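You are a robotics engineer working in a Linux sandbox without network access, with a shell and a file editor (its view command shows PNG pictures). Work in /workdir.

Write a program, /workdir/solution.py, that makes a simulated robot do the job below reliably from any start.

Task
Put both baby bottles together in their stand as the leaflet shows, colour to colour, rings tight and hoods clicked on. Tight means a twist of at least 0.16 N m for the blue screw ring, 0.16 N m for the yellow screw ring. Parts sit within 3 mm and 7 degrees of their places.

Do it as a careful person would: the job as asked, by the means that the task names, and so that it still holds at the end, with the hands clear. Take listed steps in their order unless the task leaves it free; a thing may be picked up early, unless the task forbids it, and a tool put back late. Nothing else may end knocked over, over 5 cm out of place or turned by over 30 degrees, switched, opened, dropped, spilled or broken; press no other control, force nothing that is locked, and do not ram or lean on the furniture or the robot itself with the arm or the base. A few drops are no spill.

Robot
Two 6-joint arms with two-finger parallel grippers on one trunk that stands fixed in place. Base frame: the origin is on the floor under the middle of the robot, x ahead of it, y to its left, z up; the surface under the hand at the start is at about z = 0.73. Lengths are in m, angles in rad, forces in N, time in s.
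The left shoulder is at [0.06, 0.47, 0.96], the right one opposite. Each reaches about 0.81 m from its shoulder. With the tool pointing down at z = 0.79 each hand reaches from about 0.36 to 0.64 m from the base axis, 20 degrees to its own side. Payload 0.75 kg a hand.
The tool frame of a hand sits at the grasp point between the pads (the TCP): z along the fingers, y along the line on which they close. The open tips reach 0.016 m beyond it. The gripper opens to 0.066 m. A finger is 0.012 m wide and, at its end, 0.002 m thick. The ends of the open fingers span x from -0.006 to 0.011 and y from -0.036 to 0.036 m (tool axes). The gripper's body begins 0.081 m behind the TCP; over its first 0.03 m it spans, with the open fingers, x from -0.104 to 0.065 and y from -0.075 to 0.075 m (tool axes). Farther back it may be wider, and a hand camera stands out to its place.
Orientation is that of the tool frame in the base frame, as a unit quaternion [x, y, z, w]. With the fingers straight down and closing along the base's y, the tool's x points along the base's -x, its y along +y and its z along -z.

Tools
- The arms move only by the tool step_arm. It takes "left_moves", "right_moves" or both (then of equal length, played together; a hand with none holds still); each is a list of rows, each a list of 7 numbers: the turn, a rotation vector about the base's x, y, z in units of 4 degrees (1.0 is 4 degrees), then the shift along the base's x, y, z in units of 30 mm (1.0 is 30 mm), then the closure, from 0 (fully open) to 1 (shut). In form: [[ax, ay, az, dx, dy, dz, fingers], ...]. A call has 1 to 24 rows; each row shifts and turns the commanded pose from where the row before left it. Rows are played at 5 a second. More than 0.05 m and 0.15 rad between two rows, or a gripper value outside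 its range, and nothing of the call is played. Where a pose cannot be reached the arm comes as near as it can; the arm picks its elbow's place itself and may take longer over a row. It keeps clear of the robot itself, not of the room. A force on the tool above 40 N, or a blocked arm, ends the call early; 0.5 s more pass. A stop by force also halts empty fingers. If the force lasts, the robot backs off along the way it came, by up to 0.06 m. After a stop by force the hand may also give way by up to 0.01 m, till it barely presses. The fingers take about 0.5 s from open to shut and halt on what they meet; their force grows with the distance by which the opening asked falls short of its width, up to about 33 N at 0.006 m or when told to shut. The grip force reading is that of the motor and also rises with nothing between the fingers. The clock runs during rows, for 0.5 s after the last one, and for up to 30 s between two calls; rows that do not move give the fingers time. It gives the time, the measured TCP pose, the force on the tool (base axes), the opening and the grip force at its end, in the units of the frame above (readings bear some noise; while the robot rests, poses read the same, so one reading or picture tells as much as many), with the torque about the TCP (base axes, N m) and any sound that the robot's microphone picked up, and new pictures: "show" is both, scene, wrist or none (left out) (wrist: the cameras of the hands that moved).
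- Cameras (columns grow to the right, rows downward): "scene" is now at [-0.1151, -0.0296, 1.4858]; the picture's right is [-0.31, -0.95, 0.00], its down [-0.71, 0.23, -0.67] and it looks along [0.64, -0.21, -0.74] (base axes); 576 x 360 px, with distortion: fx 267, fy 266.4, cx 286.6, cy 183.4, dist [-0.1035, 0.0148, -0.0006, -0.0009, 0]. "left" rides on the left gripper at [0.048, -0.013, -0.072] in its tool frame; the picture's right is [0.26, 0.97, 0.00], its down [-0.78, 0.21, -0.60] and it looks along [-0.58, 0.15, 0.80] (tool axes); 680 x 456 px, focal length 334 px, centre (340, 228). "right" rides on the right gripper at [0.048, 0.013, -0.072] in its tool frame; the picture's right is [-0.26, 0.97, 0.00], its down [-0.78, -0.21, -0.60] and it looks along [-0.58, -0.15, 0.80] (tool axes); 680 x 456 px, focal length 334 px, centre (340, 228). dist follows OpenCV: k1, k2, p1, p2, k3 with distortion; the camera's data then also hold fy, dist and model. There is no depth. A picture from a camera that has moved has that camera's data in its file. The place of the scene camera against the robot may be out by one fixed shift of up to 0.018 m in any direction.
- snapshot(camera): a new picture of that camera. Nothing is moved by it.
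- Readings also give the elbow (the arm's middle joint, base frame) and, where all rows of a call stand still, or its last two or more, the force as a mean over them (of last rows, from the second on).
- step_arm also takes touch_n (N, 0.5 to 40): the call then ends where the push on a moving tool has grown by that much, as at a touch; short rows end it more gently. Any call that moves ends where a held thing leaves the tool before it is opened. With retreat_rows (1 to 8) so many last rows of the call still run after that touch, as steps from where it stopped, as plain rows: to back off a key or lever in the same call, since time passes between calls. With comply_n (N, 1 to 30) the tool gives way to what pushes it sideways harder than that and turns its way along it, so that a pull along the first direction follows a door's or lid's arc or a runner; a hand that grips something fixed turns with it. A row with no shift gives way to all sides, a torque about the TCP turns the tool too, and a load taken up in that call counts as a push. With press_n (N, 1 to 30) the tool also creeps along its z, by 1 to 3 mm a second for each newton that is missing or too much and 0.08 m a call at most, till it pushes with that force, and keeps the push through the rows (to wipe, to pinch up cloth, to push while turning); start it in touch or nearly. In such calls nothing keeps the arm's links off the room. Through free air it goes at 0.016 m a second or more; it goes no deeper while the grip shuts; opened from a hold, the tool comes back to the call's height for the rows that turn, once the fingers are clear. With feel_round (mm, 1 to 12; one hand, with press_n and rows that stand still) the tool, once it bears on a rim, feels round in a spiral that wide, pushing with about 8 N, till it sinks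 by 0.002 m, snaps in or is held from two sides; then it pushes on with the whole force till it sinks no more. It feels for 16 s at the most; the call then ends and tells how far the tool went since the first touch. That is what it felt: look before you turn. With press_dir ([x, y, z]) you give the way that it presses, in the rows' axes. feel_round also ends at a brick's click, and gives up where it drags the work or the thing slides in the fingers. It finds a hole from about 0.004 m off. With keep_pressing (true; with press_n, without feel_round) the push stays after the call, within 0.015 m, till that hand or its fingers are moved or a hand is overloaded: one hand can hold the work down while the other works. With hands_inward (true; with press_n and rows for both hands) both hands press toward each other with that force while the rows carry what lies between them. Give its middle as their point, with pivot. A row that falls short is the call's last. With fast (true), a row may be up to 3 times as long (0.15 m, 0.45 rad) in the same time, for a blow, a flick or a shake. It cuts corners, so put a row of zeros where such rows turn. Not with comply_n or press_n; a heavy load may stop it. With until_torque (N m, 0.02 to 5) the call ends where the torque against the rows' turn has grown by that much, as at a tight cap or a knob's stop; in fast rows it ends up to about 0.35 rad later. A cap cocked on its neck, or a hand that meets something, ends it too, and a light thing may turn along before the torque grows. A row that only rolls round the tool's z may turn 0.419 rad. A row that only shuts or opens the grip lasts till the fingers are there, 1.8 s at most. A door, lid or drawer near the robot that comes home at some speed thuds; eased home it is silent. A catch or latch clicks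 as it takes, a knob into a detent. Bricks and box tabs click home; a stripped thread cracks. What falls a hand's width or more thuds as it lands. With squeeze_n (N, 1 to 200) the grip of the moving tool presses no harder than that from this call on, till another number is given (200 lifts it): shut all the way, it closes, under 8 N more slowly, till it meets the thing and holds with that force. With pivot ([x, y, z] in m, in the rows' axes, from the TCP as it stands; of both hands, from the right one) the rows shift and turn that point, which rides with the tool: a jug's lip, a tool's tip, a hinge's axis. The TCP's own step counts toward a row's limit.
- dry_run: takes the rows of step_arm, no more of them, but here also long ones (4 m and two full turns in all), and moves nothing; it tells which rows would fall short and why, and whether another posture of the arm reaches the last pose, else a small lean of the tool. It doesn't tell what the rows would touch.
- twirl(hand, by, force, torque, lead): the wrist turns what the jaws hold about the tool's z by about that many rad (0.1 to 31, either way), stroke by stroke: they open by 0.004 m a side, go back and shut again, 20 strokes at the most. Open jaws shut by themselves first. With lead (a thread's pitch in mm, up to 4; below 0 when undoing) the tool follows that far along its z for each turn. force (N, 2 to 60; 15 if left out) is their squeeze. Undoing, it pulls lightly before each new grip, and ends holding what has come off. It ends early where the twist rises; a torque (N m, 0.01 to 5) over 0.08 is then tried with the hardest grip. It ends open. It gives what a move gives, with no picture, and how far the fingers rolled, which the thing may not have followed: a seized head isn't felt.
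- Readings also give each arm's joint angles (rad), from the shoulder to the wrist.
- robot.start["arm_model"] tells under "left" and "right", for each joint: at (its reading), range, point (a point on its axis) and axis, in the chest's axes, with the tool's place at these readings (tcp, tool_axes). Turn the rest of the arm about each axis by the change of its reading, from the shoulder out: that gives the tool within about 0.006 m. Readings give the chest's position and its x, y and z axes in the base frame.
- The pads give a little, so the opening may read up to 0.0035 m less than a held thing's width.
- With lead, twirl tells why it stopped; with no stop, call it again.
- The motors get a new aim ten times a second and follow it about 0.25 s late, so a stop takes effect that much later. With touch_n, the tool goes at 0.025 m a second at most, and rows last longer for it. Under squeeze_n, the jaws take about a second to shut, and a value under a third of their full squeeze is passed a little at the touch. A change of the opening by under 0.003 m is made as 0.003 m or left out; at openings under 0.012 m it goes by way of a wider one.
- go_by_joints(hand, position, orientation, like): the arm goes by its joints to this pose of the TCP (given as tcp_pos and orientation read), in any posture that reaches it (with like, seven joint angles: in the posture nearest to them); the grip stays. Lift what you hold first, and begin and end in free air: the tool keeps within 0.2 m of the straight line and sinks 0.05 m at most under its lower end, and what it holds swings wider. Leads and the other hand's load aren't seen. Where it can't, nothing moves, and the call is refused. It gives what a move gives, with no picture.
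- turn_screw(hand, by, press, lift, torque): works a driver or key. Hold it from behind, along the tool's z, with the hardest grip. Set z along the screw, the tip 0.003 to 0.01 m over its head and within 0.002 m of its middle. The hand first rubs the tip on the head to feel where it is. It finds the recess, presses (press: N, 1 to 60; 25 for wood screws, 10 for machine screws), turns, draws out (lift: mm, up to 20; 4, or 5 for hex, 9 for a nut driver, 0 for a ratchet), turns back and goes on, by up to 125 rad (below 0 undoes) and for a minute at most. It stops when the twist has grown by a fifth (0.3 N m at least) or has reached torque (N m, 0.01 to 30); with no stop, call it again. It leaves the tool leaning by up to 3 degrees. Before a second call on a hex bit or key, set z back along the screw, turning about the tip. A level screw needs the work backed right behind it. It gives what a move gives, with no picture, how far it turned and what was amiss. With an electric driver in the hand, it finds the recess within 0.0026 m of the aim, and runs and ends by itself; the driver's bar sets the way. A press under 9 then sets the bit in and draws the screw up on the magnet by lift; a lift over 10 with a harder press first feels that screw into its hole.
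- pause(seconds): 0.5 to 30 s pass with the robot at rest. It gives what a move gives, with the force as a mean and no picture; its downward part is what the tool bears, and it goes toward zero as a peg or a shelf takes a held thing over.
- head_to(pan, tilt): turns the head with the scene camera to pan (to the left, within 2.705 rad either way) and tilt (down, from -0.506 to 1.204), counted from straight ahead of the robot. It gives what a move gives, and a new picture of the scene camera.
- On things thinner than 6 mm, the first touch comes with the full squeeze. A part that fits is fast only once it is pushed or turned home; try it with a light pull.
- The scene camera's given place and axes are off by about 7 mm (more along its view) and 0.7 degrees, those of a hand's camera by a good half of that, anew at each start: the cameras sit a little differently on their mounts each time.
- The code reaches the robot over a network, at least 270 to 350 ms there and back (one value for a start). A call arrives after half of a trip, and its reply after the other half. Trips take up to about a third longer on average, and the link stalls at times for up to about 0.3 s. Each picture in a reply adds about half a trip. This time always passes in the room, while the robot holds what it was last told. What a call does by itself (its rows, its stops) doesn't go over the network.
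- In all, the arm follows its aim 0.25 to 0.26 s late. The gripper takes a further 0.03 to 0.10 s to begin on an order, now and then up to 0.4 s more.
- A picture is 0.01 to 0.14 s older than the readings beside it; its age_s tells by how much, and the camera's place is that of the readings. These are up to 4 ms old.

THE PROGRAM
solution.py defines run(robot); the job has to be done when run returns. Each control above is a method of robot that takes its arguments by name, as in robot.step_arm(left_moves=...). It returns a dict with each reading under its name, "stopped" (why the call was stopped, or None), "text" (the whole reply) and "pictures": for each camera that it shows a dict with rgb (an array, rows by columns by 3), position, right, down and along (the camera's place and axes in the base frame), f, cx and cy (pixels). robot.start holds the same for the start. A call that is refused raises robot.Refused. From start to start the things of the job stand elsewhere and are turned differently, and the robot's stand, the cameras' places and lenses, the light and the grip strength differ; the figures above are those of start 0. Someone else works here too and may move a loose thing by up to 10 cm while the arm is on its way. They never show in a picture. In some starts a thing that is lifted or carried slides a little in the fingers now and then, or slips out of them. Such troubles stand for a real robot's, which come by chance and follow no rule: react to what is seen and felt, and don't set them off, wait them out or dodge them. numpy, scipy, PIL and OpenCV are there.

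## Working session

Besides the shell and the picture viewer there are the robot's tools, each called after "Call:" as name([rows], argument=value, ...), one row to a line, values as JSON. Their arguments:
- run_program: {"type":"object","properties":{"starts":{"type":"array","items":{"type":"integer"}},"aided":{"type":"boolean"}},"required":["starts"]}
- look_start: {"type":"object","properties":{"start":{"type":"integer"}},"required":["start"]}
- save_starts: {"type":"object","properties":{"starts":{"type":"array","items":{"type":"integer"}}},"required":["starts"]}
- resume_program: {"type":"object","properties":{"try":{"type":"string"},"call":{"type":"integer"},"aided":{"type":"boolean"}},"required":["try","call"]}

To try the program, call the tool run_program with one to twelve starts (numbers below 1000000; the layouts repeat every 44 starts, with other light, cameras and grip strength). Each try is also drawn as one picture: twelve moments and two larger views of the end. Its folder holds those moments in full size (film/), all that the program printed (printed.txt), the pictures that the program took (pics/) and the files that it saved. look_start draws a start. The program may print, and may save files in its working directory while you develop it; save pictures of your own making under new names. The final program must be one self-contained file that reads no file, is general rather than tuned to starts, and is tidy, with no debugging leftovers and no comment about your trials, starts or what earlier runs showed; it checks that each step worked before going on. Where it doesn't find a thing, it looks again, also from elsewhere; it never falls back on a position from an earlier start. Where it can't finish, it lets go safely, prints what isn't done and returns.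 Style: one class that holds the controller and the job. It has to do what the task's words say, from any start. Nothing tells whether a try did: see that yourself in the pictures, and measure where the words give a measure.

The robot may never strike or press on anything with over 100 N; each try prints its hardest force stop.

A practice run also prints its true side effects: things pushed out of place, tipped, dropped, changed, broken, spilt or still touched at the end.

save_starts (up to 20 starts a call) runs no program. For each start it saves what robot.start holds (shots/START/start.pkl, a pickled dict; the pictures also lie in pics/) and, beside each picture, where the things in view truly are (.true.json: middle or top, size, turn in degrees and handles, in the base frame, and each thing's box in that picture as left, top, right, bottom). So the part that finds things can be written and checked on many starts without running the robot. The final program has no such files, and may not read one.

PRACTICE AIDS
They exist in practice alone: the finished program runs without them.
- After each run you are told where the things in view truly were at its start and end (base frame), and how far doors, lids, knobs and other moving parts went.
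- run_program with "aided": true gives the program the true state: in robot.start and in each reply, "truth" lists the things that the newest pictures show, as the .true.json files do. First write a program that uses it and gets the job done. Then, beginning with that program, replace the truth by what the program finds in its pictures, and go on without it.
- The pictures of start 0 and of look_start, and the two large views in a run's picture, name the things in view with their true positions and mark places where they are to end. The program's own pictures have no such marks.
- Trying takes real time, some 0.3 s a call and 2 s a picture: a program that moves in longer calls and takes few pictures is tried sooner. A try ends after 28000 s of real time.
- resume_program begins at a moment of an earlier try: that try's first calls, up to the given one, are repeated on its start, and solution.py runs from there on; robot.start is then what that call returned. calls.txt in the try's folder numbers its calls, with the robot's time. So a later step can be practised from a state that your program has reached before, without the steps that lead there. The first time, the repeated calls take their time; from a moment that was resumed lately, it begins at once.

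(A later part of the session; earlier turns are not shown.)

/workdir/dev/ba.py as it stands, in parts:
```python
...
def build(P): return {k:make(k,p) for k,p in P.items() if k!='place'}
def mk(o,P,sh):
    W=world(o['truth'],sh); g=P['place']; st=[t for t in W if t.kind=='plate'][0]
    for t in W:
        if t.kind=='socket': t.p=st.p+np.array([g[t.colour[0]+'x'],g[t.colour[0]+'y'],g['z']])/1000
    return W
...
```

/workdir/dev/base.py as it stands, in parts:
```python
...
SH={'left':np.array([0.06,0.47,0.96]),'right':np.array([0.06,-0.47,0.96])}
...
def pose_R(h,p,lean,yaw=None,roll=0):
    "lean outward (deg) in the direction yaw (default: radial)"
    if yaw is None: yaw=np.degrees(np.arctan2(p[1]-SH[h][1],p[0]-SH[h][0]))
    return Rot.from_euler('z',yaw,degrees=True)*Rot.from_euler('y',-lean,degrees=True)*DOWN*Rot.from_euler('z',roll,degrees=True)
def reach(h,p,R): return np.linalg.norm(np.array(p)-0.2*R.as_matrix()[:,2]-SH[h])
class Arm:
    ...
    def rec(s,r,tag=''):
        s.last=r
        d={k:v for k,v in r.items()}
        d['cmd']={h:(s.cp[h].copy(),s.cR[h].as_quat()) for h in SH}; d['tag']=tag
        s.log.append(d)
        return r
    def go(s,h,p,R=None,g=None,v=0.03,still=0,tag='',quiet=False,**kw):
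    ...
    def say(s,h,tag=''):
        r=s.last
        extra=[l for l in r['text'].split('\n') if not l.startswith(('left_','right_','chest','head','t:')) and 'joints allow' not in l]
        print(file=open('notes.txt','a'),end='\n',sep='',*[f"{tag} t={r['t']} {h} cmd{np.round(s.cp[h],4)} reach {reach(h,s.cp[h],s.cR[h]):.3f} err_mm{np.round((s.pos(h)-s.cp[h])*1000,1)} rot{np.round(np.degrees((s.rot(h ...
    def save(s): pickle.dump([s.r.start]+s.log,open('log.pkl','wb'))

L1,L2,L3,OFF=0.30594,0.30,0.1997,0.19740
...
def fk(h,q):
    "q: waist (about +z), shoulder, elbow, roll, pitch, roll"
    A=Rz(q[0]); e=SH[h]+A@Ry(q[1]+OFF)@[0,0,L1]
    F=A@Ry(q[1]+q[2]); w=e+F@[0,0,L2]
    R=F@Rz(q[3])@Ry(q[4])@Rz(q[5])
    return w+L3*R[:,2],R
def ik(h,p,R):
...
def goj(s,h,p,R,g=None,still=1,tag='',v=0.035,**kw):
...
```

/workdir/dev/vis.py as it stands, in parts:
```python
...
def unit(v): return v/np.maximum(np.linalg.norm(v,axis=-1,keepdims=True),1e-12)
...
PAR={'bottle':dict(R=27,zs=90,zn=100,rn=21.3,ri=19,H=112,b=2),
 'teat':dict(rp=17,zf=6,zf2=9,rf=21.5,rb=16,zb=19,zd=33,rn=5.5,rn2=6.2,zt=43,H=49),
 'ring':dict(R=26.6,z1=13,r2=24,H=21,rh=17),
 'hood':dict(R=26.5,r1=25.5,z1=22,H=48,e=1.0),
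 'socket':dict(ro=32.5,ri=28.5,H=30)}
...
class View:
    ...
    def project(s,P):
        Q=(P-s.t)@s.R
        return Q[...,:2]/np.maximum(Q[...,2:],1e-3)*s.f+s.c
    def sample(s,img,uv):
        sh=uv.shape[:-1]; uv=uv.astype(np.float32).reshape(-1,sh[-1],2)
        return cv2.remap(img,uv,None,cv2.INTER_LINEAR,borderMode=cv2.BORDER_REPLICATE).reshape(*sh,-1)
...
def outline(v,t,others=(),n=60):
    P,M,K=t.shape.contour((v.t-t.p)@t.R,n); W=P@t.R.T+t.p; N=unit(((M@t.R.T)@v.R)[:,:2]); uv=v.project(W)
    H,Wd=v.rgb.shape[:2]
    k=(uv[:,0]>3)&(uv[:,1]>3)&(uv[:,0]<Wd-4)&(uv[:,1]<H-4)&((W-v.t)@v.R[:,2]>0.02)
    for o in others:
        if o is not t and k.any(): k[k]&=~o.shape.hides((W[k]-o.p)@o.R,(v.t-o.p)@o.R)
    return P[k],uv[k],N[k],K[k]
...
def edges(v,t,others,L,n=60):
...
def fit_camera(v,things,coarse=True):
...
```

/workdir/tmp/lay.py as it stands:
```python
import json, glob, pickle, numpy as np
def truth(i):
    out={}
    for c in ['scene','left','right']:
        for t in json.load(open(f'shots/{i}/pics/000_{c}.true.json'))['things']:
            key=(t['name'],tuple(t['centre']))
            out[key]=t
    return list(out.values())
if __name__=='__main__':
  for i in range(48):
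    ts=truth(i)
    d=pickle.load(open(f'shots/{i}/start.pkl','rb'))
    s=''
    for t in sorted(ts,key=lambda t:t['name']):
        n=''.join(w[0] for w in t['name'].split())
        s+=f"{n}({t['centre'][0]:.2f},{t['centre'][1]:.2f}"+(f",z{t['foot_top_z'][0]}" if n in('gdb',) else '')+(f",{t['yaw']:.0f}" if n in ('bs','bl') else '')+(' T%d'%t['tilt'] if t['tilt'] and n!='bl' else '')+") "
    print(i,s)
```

```bash
cd /workdir; python3 - <<'E'
import sys; sys.path.insert(0,'dev')
from base import *
np.set_printoptions(linewidth=200,suppress=True,precision=1)
for run in ['010_start1','010_start2','010_start6','010_start10','012_start13']:
  L=pickle.load(open(f'runs/{run}/log.pkl','rb'))
  for h in SH:
    X=[];prev=None
    for d in L[1:]:
        if h+'_tcp_pos' not in d: continue
        q=ik(h,np.array(d[h+'_tcp_pos']),Rot.from_quat(d[h+'_orientation']).as_matrix())
        qc=ik(h,d['cmd'][h][0],Rot.from_quat(d['cmd'][h][1]).as_matrix())
        if prev is not None and h in d['pictures']: X.append((q,(q-qc)*1000,qc-prev))
        prev=qc
    s=''
    for j in range(6):
        A=[];y=[]
        for q,o,dq in X:
            if abs(dq[j])<0.03: continue
            a=np.sin(q[1]+OFF);b=np.sin(q[1]+q[2]);c=np.sin(q[1]+q[2]+q[4])
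            g=[0,a+.6*b+.12*c,b+.2*c,0,c,0][j]
            A.append([1,-np.sign(dq[j])]+([g] if j in(1,4) else [])); y.append(o[j])
        if len(y)<4: s+=' | -'; continue
        x=np.linalg.lstsq(np.array(A),np.array(y),rcond=None)[0]; s+=f" | {x} r{np.std(y-np.array(A)@x):.1f}"
    print(run[4:],h[0],s)
E
```

```text
start1 l  | [4.9 0.5] r5.2 | [-21.8  10.5  24.9] r9.7 | [-5.4  6.2] r17.6 | - | [18.1  5.4 -6.8] r20.7 | [12.1 -4.3] r11.6
start1 r  | [-1.7  0. ] r3.8 | [-17.   11.6  24.4] r7.4 | [-2.7  8.4] r13.9 | - | [-2.1  1.6 65.5] r18.3 | [-1.7 -4.4] r13.7
start2 l  | [ 4.7 -0.6] r5.1 | [-28.1   9.   29.6] r7.7 | [-6.5  3.2] r13.7 | - | [17.7  4.9 -5.3] r17.8 | [12.4 -7.4] r11.9
start2 r  | [-2.7 -0.8] r4.7 | [-12.7  12.   18.4] r6.3 | [4.3 8.7] r12.6 | - | [-3.6  2.5 69.7] r15.5 | [-2.5 -3.6] r12.9
start6 l  | [ 6.7 -1.5] r6.8 | [-37.3  11.2  39.3] r9.6 | [-11.4   4.3] r19.4 | - | [24.6  5.4  2.1] r21.8 | [18.9 -9. ] r18.7
start6 r  | [-3.9  0.1] r4.7 | [-36.2   8.6  44.1] r5.9 | [-2.3  0.4] r13.7 | - | [ 14.1  -4.6 -13.8] r14.6 | [-3.4 -1. ] r16.4
start10 l  | [9.1 2.5] r6.7 | [-37.6  11.1  46. ] r5.3 | [-8.1  1.5] r16.4 | - | [ 19.9   5.7 -10.1] r20.1 | [27.9 -1.8] r23.3
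start10 r  | [-2.1  2.3] r2.9 | [11.5  9.8 -1.1] r9.8 | [-0.9 11.6] r20.0 | - | [-2.3  3.2 85.7] r22.4 | [-4.5 -2.9] r9.5
start13 l  | [ 6.  -3.1] r5.3 | [-31.7   7.5  28.2] r10.3 | [-1.6  3.1] r20.1 | - | [  69.5   27.8 -173.6] r19.9 | [ 5.5 -8.1] r11.7
start13 r  | [-2.4  1.6] r4.2 | [-23.1   9.1  34.3] r6.2 | [0.4 3.5] r12.2 | - | [ 11.3   1.1 -12.7] r10.9 | [-1.9 -1.7] r12.6
```

```bash
cd /workdir; cat > solution.py <<'E'
import sys; sys.path.insert(0,'/workdir/dev')
from base import *
def run(robot):
    a=Arm(robot)
    rng=np.random.default_rng(1)
    park={'left':[0.33,0.40,1.0],'right':[0.33,-0.40,1.0]}
    f=open('notes.txt','a')
    for h in SH:
        R=pose_R(h,park[h],0)
        r=robot.go_by_joints(hand=h,position=park[h],orientation=R.as_quat().tolist())
        a.cp[h]=np.array(park[h]); a.cR[h]=R; a.rec(r); a.say(h,'gbj')
        a.go(h,park[h],tag='still')
    print(robot.dry_run(right_moves=[[0,0,0,1,0,0,0]])['text'])
    for h in ('right','left'):
        sg=1 if h=='left' else -1
        n=0
        while n<12:
            lean=rng.choice([0,0,10,20,30]); roll=rng.choice([0,0,0,-45,45])
            p=np.array([rng.uniform(.3,.55),sg*rng.uniform(-.1,.3),rng.uniform(.9,.96)])
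            R=pose_R(h,p,lean,roll=roll)
            q=ik(h,p,R.as_matrix())
            if reach(h,p,R)>0.585 or q[4]<0.4 or q[1]<-0.2: continue
            a.goj(h,p,R,still=0,tag='big'); n+=1
            a.go(h,p,tag='still')
            for k in range(2):
                q=q+rng.choice([-1,1],6)*[.03,.05,.05,.03,.03,.03]
                p,R=fk(h,q)
                if reach(h,p,Rot.from_matrix(R))<0.595: a.goj(h,p,Rot.from_matrix(R),still=0,v=0.006,tag='slow'); a.go(h,p,tag='still')
        a.goj(h,park[h],pose_R(h,park[h],0))
    a.save()
E
```

```text
(no output)
```

Call:
run_program(starts=[13,1], aided=true)

```text
start 13: the program ran to its end; ended at 254 s after 151 calls; force stops 0; side effects: none; picture: runs/013_start13/film.png
truly, at the start (base frame, m): blue baby bottle middle [0.5, 0.098, 0.796], turned 70.0 degrees; bottle teat middle [0.304, -0.075, 0.764], turned 80.0 degrees; yellow baby bottle middle [0.455, -0.256, 0.796], turned -105.0 degrees; bottle teat middle [0.495, -0.089, 0.764], turned -43.0 degrees; blue screw ring middle [0.308, -0.265, 0.75], turned 42.0 degrees; blue bottle hood middle [0.38, 0.167, 0.764], turned 90.0 degrees; yellow screw ring middle [0.274, -0.168, 0.75], turned 61.0 degrees; yellow bottle hood middle [0.386, -0.344, 0.764], turned -92.0 degrees; bottle stand middle [0.4, -0.065, 0.759], turned -90.0 degrees; green draining board middle [0.37, -0.065, 0.735], turned -90.0 degrees
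truly, at the end (base frame, m): blue baby bottle middle [0.491, 0.02, 0.767], turned -8.0 degrees; bottle teat middle [0.304, -0.075, 0.764], turned 79.0 degrees; yellow baby bottle middle [0.455, -0.256, 0.796], turned -105.0 degrees; bottle teat middle [0.495, -0.089, 0.764], turned -43.0 degrees; blue screw ring middle [0.308, -0.265, 0.75], turned 42.0 degrees; blue bottle hood middle [0.38, 0.167, 0.764], turned 90.0 degrees; yellow screw ring middle [0.274, -0.168, 0.75], turned 61.0 degrees; yellow bottle hood middle [0.386, -0.344, 0.764], turned -92.0 degrees; bottle stand middle [0.4, -0.065, 0.759], turned -90.0 degrees; green draining board middle [0.37, -0.065, 0.735], turned -90.0 degrees
every row is in reach

start 1: the program ran to its end; ended at 248 s after 151 calls; force stops 0; side effects: none; picture: runs/013_start1/film.png
truly, at the start (base frame, m): blue baby bottle middle [0.429, -0.172, 0.796], turned -128.0 degrees; bottle teat middle [0.335, -0.182, 0.764], turned -79.0 degrees; yellow baby bottle middle [0.54, -0.058, 0.796], turned 168.0 degrees; bottle teat middle [0.554, 0.034, 0.764], turned 157.0 degrees; blue screw ring middle [0.547, -0.175, 0.75], turned -160.0 degrees; blue bottle hood middle [0.409, 0.138, 0.764], turned -177.0 degrees; yellow screw ring middle [0.33, 0.121, 0.75], turned 137.0 degrees; yellow bottle hood middle [0.464, -0.333, 0.754], turned 120.0 degrees; bottle stand middle [0.45, -0.015, 0.759], turned -90.0 degrees; green draining board middle [0.42, -0.015, 0.735], turned -90.0 degrees; bottle leaflet middle [0.743, 0.06, 0.863], turned -101.0 degrees
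truly, at the end (base frame, m): blue baby bottle middle [0.429, -0.172, 0.796], turned -128.0 degrees; bottle teat middle [0.335, -0.182, 0.764], turned -79.0 degrees; yellow baby bottle middle [0.538, -0.058, 0.796], turned 167.0 degrees; bottle teat middle [0.554, 0.034, 0.764], turned 157.0 degrees; blue screw ring middle [0.547, -0.175, 0.75], turned -160.0 degrees; blue bottle hood middle [0.409, 0.138, 0.764], turned -177.0 degrees; yellow screw ring middle [0.33, 0.121, 0.75], turned 137.0 degrees; yellow bottle hood middle [0.464, -0.333, 0.754], turned 120.0 degrees
every row is in reach
```

```bash
cd /workdir; head -4 runs/013_start13/notes.txt | cut -c1-330; python3 - <<'E'
import sys; sys.path.insert(0,'dev')
from base import *
np.set_printoptions(linewidth=200,suppress=True,precision=1)
for run in ['013_start13','013_start1']:
  L=pickle.load(open(f'runs/{run}/log.pkl','rb'))
  for h in SH:
   for kind in ('big','slow'):
    for late in (0,1):
     X=[];prev=None
     Q=[(ik(h,np.array(d[h+'_tcp_pos']),Rot.from_quat(d[h+'_orientation']).as_matrix()),ik(h,d['cmd'][h][0],Rot.from_quat(d['cmd'][h][1]).as_matrix()),d['tag']) for d in L[1:]]
     for i in range(1,len(Q)-1):
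        if Q[i][2]==kind: X.append((Q[i][0],(Q[i+late][0]-Q[i][1])*1000,Q[i][1]-Q[i-1][1]))
     s=''
     for j in range(6):
        A=[];y=[]
        for q,o,dq in X:
            if abs(dq[j])<0.025: continue
            a=np.sin(q[1]+OFF);b=np.sin(q[1]+q[2]);c=np.sin(q[1]+q[2]+q[4])
            g=[0,a+.6*b+.12*c,b+.2*c,0,c,0][j]
            A.append([1,-np.sign(dq[j])]+([g] if j in(1,) else [])); y.append(o[j])
        if len(y)<4: s+=' | -'; continue
        x=np.linalg.lstsq(np.array(A),np.array(y),rcond=None)[0]; s+=f" | {x} r{np.std(y-np.array(A)@x):.1f}"
     print(run[4:],h[0],kind,late,s)
E
```

```text
gbj t=2.6 left cmd[0.33 0.4  1.  ] reach 0.368 err_mm[ 0.3 -0.7 -5.3] rot[0.4 1.3 0.2] F[5.0, -1.9, 1.7] T[0.07, 0.07, 0.06] w0.0659 gf0.0 None []
still t=3.7 left cmd[0.33 0.4  1.  ] reach 0.368 err_mm[-0.2 -0.5 -5.3] rot[0.2 1.  0.2] F[4.9, -1.9, 1.3] T[0.0, 0.01, 0.11] w0.0659 gf0.0 None []
gbj t=5.2 right cmd[ 0.33 -0.4   1.  ] reach 0.368 err_mm[-1.   0.8 -1.4] rot[-0.1  0.5 -0.3] F[0.9, 1.0, 2.2] T[-0.03, 0.0, -0.08] w0.0659 gf0.0 None []
still t=6.2 right cmd[ 0.33 -0.4   1.  ] reach 0.368 err_mm[-1.1  0.9 -1.9] rot[-0.1  0.5 -0.3] F[0.2, 0.8, 1.8] T[0.04, 0.08, -0.07] w0.0659 gf0.1 None []
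start13 l big 0  | [1.1 2.7] r2.2 | [ 8.3 14.6  9.1] r3.0 | [15.9  9.8] r6.3 | [-0.7  2.8] r2.8 | [-4.3  0.9] r4.8 | [1.1 5.7] r4.2
start13 l big 1  | [1.5 2.6] r2.2 | [ 4.8 13.8 12.3] r2.8 | [14.8  7.5] r5.5 | [-1.3  2.2] r0.7 | [-4.  -0.1] r4.7 | [1.2 3.9] r4.0
start13 l slow 0  | [-0.7  5.6] r2.0 | [ 8.7 13.4  9.5] r2.8 | [13.6  7.5] r6.0 | [1.2 2.3] r3.8 | [-4.1  2.8] r4.7 | [-0.4  3.9] r4.7
start13 l slow 1  | [-0.7  5.3] r1.8 | [ 8.2 12.7  9.6] r2.7 | [14.   6.3] r5.1 | [0.9 2. ] r3.5 | [-4.2  2.6] r4.5 | [-0.2  3.1] r4.5
start13 r big 0  | [2.6 3.9] r2.3 | [-8.3 13.5 23.1] r3.0 | [9.2 9.4] r4.8 | [-4.2  2.3] r2.7 | [3.2 5.5] r4.6 | [3.3 7.9] r4.8
start13 r big 1  | [2.5 3.9] r2.3 | [-10.3  11.5  24.8] r2.4 | [9.4 5.7] r4.1 | [-2.6  1.4] r4.4 | [2.6 2.5] r3.1 | [3.1 5.7] r5.4
start13 r slow 0  | [2.2 5.2] r1.8 | [ 5.2 12.7 13.9] r3.3 | [7.1 6.5] r4.3 | [-3.3  1.7] r3.8 | [3.4 1.7] r3.6 | [4.8 3.6] r5.8
start13 r slow 1  | [2.  4.9] r2.0 | [ 4.9 11.8 13.6] r3.3 | [7.5 6.1] r4.1 | [-3.2  0.9] r4.6 | [2.9 2.1] r3.4 | [4.4 3.3] r6.1
start1 l big 0  | [0.8 3. ] r2.9 | [-1.5 10.8 18.5] r3.5 | [8. 8.] r6.6 | [1.6 0.5] r1.3 | [0.1 4.1] r3.3 | [-0.9  6.4] r3.8
start1 l big 1  | [1. 3.] r2.6 | [-5.5 10.5 21.2] r3.9 | [8.7 6.9] r5.6 | [1.  0.4] r0.5 | [-0.4  2.7] r3.3 | [-0.6  4.6] r3.2
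start1 l slow 0  | [0.2 6. ] r1.3 | [ 7.7 12.9 11.5] r3.9 | [12.  10.7] r6.0 | [-0.2  2.3] r2.4 | [-2.4  2.3] r5.7 | [-0.9  5.6] r2.8
start1 l slow 1  | [0.2 5.7] r1.2 | [ 7.  12.5 12.1] r3.9 | [11.9  9.2] r5.9 | [-0.3  1.6] r2.6 | [-2.8  2. ] r5.6 | [-0.7  4.8] r3.1
start1 r big 0  | [1.7 3.6] r2.4 | [-2.5 13.4 19. ] r3.2 | [ 6.9 13.4] r5.2 | [-1.4  4.4] r3.0 | [5.2 7.8] r4.9 | [1.5 6.9] r3.5
start1 r big 1  | [1.7 3.1] r2.5 | [-4.1 11.5 20.6] r3.1 | [7.  9.3] r5.3 | [-3.4  5.5] r1.9 | [4.7 4.5] r5.1 | [2.8 5. ] r3.0
start1 r slow 0  | [1.  6.2] r1.6 | [-5.  11.2 22.5] r3.0 | [8.3 7.1] r5.8 | [-1.5  2. ] r3.7 | [2.9 1.1] r5.1 | [1.7 4.5] r4.4
start1 r slow 1  | [1.  5.9] r1.4 | [-4.7 10.4 22. ] r2.8 | [8.6 5.9] r5.5 | [-1.7  0.4] r2.7 | [2.7 0.5] r4.9 | [2.1 4.3] r3.5
```

```bash
cd /workdir; cat > tmp/t3.py <<'E'
import sys; sys.path.insert(0,'dev')
from ba import *
PAR['place'].update(bx=0,by=55,yx=0,yy=-55)
sh=build(PAR)
tiles=[]
for kind in ('teat','ring','hood','bottle','socket'):
    c=[]
    for o in C:
        v=View(o['pic']); v.R,v.t=o['R'],o['t']; W=mk(o,PAR,sh)
        for t in W:
            if t.kind!=kind: continue
            m=t.p+[0,0,t.shape.h/2]; uv=v.project(m); d=np.linalg.norm(m-v.t); r=v.f*max(.04,t.shape.h*.65)/d
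            if (m-v.t)@v.R[:,2]>0 and r<uv[0]<680-r and r<uv[1]<456-r and v.rgb[int(uv[1]-r*.6):int(uv[1]+r*.6),int(uv[0]-r*.6):int(uv[0]+r*.6)].max(2).min()>22:
                c.append((d*(1+2*abs(unit(m-v.t)[2])**2),o,t,uv,r))
    c.sort(key=lambda a:a[0])
    for _,o,t,uv,r in c[:3]:
        v=View(o['pic']); v.R,v.t=o['R'],o['t']
        s=190/r; M=np.array([[s,0,190-s*uv[0]],[0,s,190-s*uv[1]]])
        im=np.clip(cv2.warpAffine(v.rgb[...,::-1],M,(380,380),flags=cv2.INTER_CUBIC)*1.5,0,255).astype(np.uint8)
        P,u,N,K=outline(v,t,())
        for p,k in zip(u@M[:,:2].T+M[:,2],K): cv2.circle(im,tuple(np.round(p*8).astype(int)),8,(0,0,255) if k else (255,0,255),-1,shift=3)
        tiles.append(im[::-1,::-1])
cv2.imwrite('tmp/m.png',np.vstack([np.hstack(tiles[i::3]) for i in range(3)]))
E
python3 tmp/t3.py
```

```text
(no output)
```

View /workdir/tmp/m.png

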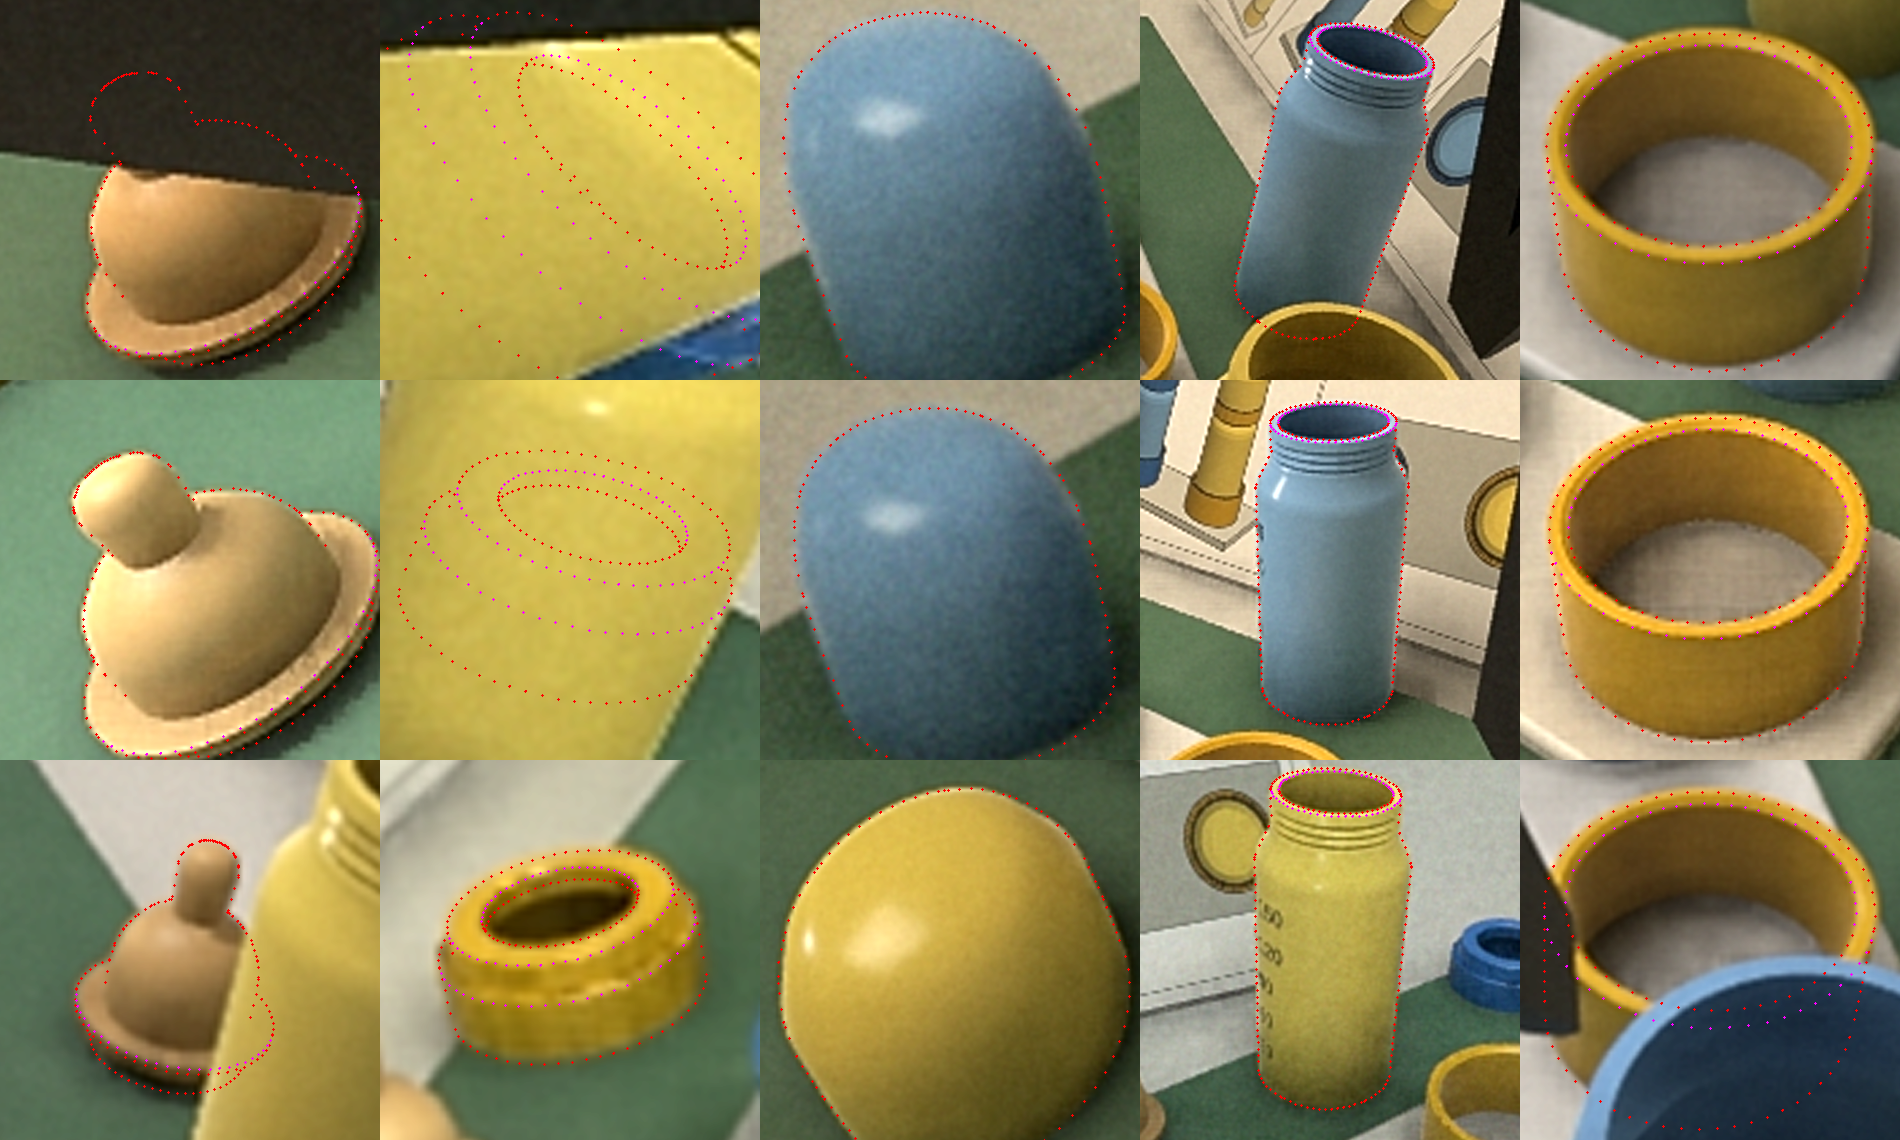

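```bash
cd /workdir; cat > tmp/t4.py <<'E'
import sys; sys.path.insert(0,'dev'); sys.path.insert(0,'tmp')
from ba import *
from lay import truth
PAR['place'].update(bx=0,by=55,yx=0,yy=-55)
sh=build(PAR); S={}; WB=[]
for i in range(60):
    d=pickle.load(open(f'shots/{i}/start.pkl','rb'))
    for h in ('left','right'):
        v=View(d['pictures'][h]); W=mk({'truth':truth(i)},PAR,sh)
        try: n,r=fit_camera(v,W)
        except Exception as e: continue
        if n<400 or r>.5: continue
        l=np.log(cv2.GaussianBlur(v.rgb.astype(np.float32),(0,0),1.0)+8)
        WB.append([(l[...,0]-l[...,1]-v.u)[0,0],(l[...,2]-l[...,1]-v.w)[0,0],v.white])
        F=np.dstack([v.u,v.w,v.lum/v.white]).astype(np.float32)
        for t in W:
            P,e,N,w,K=edges(v,t,W,2)
            if K.sum()<20: continue
            S.setdefault((t.kind,t.colour),[]).append(v.sample(F,(e-3.5*N)[K][None])[0])
        S.setdefault(('finger',''),[]).append(np.vstack([F[400:450:5,:80:5].reshape(-1,3),F[400:450:5,620::5].reshape(-1,3)]) if 0 else (F[180:220:4,0:100:4] if h=='left' else F[180:220:4,580::4]).reshape(-1,3))
print(np.percentile(WB,[0,5,50,95,100],axis=0).T)
for k,x in sorted(S.items()):
    m=np.array([np.median(a,0) for a in x]); a=np.vstack(x)
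    print(str(k).ljust(22),len(x),'px',*[np.percentile(a[:,j],[1,10,50,90,99]) for j in range(3)],'med',*[np.percentile(m[:,j],[0,100]) for j in range(2)])
E
python3 tmp/t4.py
```

```text
[[ -0.07  -0.02   0.03   0.08   0.1 ]
 [ -0.18  -0.15  -0.1   -0.04  -0.02]
 [ 86.86 100.94 123.37 155.79 163.83]]
('board', 'green')     118 px [-0.31 -0.29 -0.27 -0.24 -0.17] [-0.23 -0.18 -0.16 -0.13 -0.05] [0.25 0.38 0.44 0.49 0.54] med [-0.29 -0.25] [-0.18 -0.14]
('bottle', 'blue')     72 px [-0.41 -0.35 -0.29 -0.24 -0.12] [0.08 0.14 0.22 0.31 0.37] [0.23 0.31 0.55 0.81 0.99] med [-0.35 -0.25] [0.15 0.29]
('bottle', 'yellow')   71 px [-0.02  0.03  0.09  0.12  0.16] [-0.98 -0.76 -0.61 -0.5  -0.32] [0.32 0.43 0.67 0.94 1.07] med [0.03 0.1 ] [-0.68 -0.31]
('finger', '')         119 px [-0.08 -0.05 -0.01  0.02  0.06] [-0.09 -0.05 -0.01  0.03  0.08] [0.1  0.12 0.15 0.2  0.26] med [-0.06  0.04] [-0.05  0.08]
('hood', 'blue')       70 px [-0.38 -0.34 -0.29 -0.26 -0.23] [0.11 0.16 0.23 0.26 0.3 ] [0.24 0.33 0.62 0.85 1.06] med [-0.36 -0.26] [0.12 0.31]
('hood', 'yellow')     53 px [0.02 0.06 0.09 0.1  0.11] [-0.71 -0.66 -0.62 -0.56 -0.46] [0.35 0.47 0.73 0.89 1.02] med [0.07 0.09] [-0.66 -0.57]
('plate', 'white')     44 px [-0.22 -0.02 -0.    0.02  0.16] [-0.55 -0.03  0.01  0.05  0.28] [0.55 0.68 0.86 1.02 1.1 ] med [-0.02  0.01] [-0.01  0.05]
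('ring', 'blue')       62 px [-0.67 -0.56 -0.52 -0.44 -0.29] [0.28 0.42 0.45 0.47 0.5 ] [0.18 0.33 0.56 0.66 0.72] med [-0.66 -0.39] [0.41 0.47]
('ring', 'yellow')     79 px [0.12 0.19 0.21 0.22 0.24] [-1.37 -1.24 -1.08 -0.85 -0.63] [0.17 0.38 0.66 0.75 0.87] med [0.12 0.22] [-1.28 -0.65]
('socket', 'blue')     102 px [-0.51 -0.45 -0.35 -0.21 -0.13] [0.19 0.26 0.37 0.43 0.46] [0.25 0.35 0.45 0.56 0.69] med [-0.43 -0.22] [0.28 0.43]
('socket', 'yellow')   102 px [0.11 0.15 0.19 0.21 0.23] [-1.19 -1.05 -0.82 -0.49 -0.33] [0.34 0.45 0.6  0.74 0.85] med [0.15 0.21] [-1.04 -0.57]
('teat', 'tan')        143 px [0.15 0.16 0.18 0.19 0.2 ] [-0.4  -0.36 -0.32 -0.29 -0.24] [0.4  0.49 0.63 0.85 0.98] med [0.16 0.2 ] [-0.35 -0.22]
```

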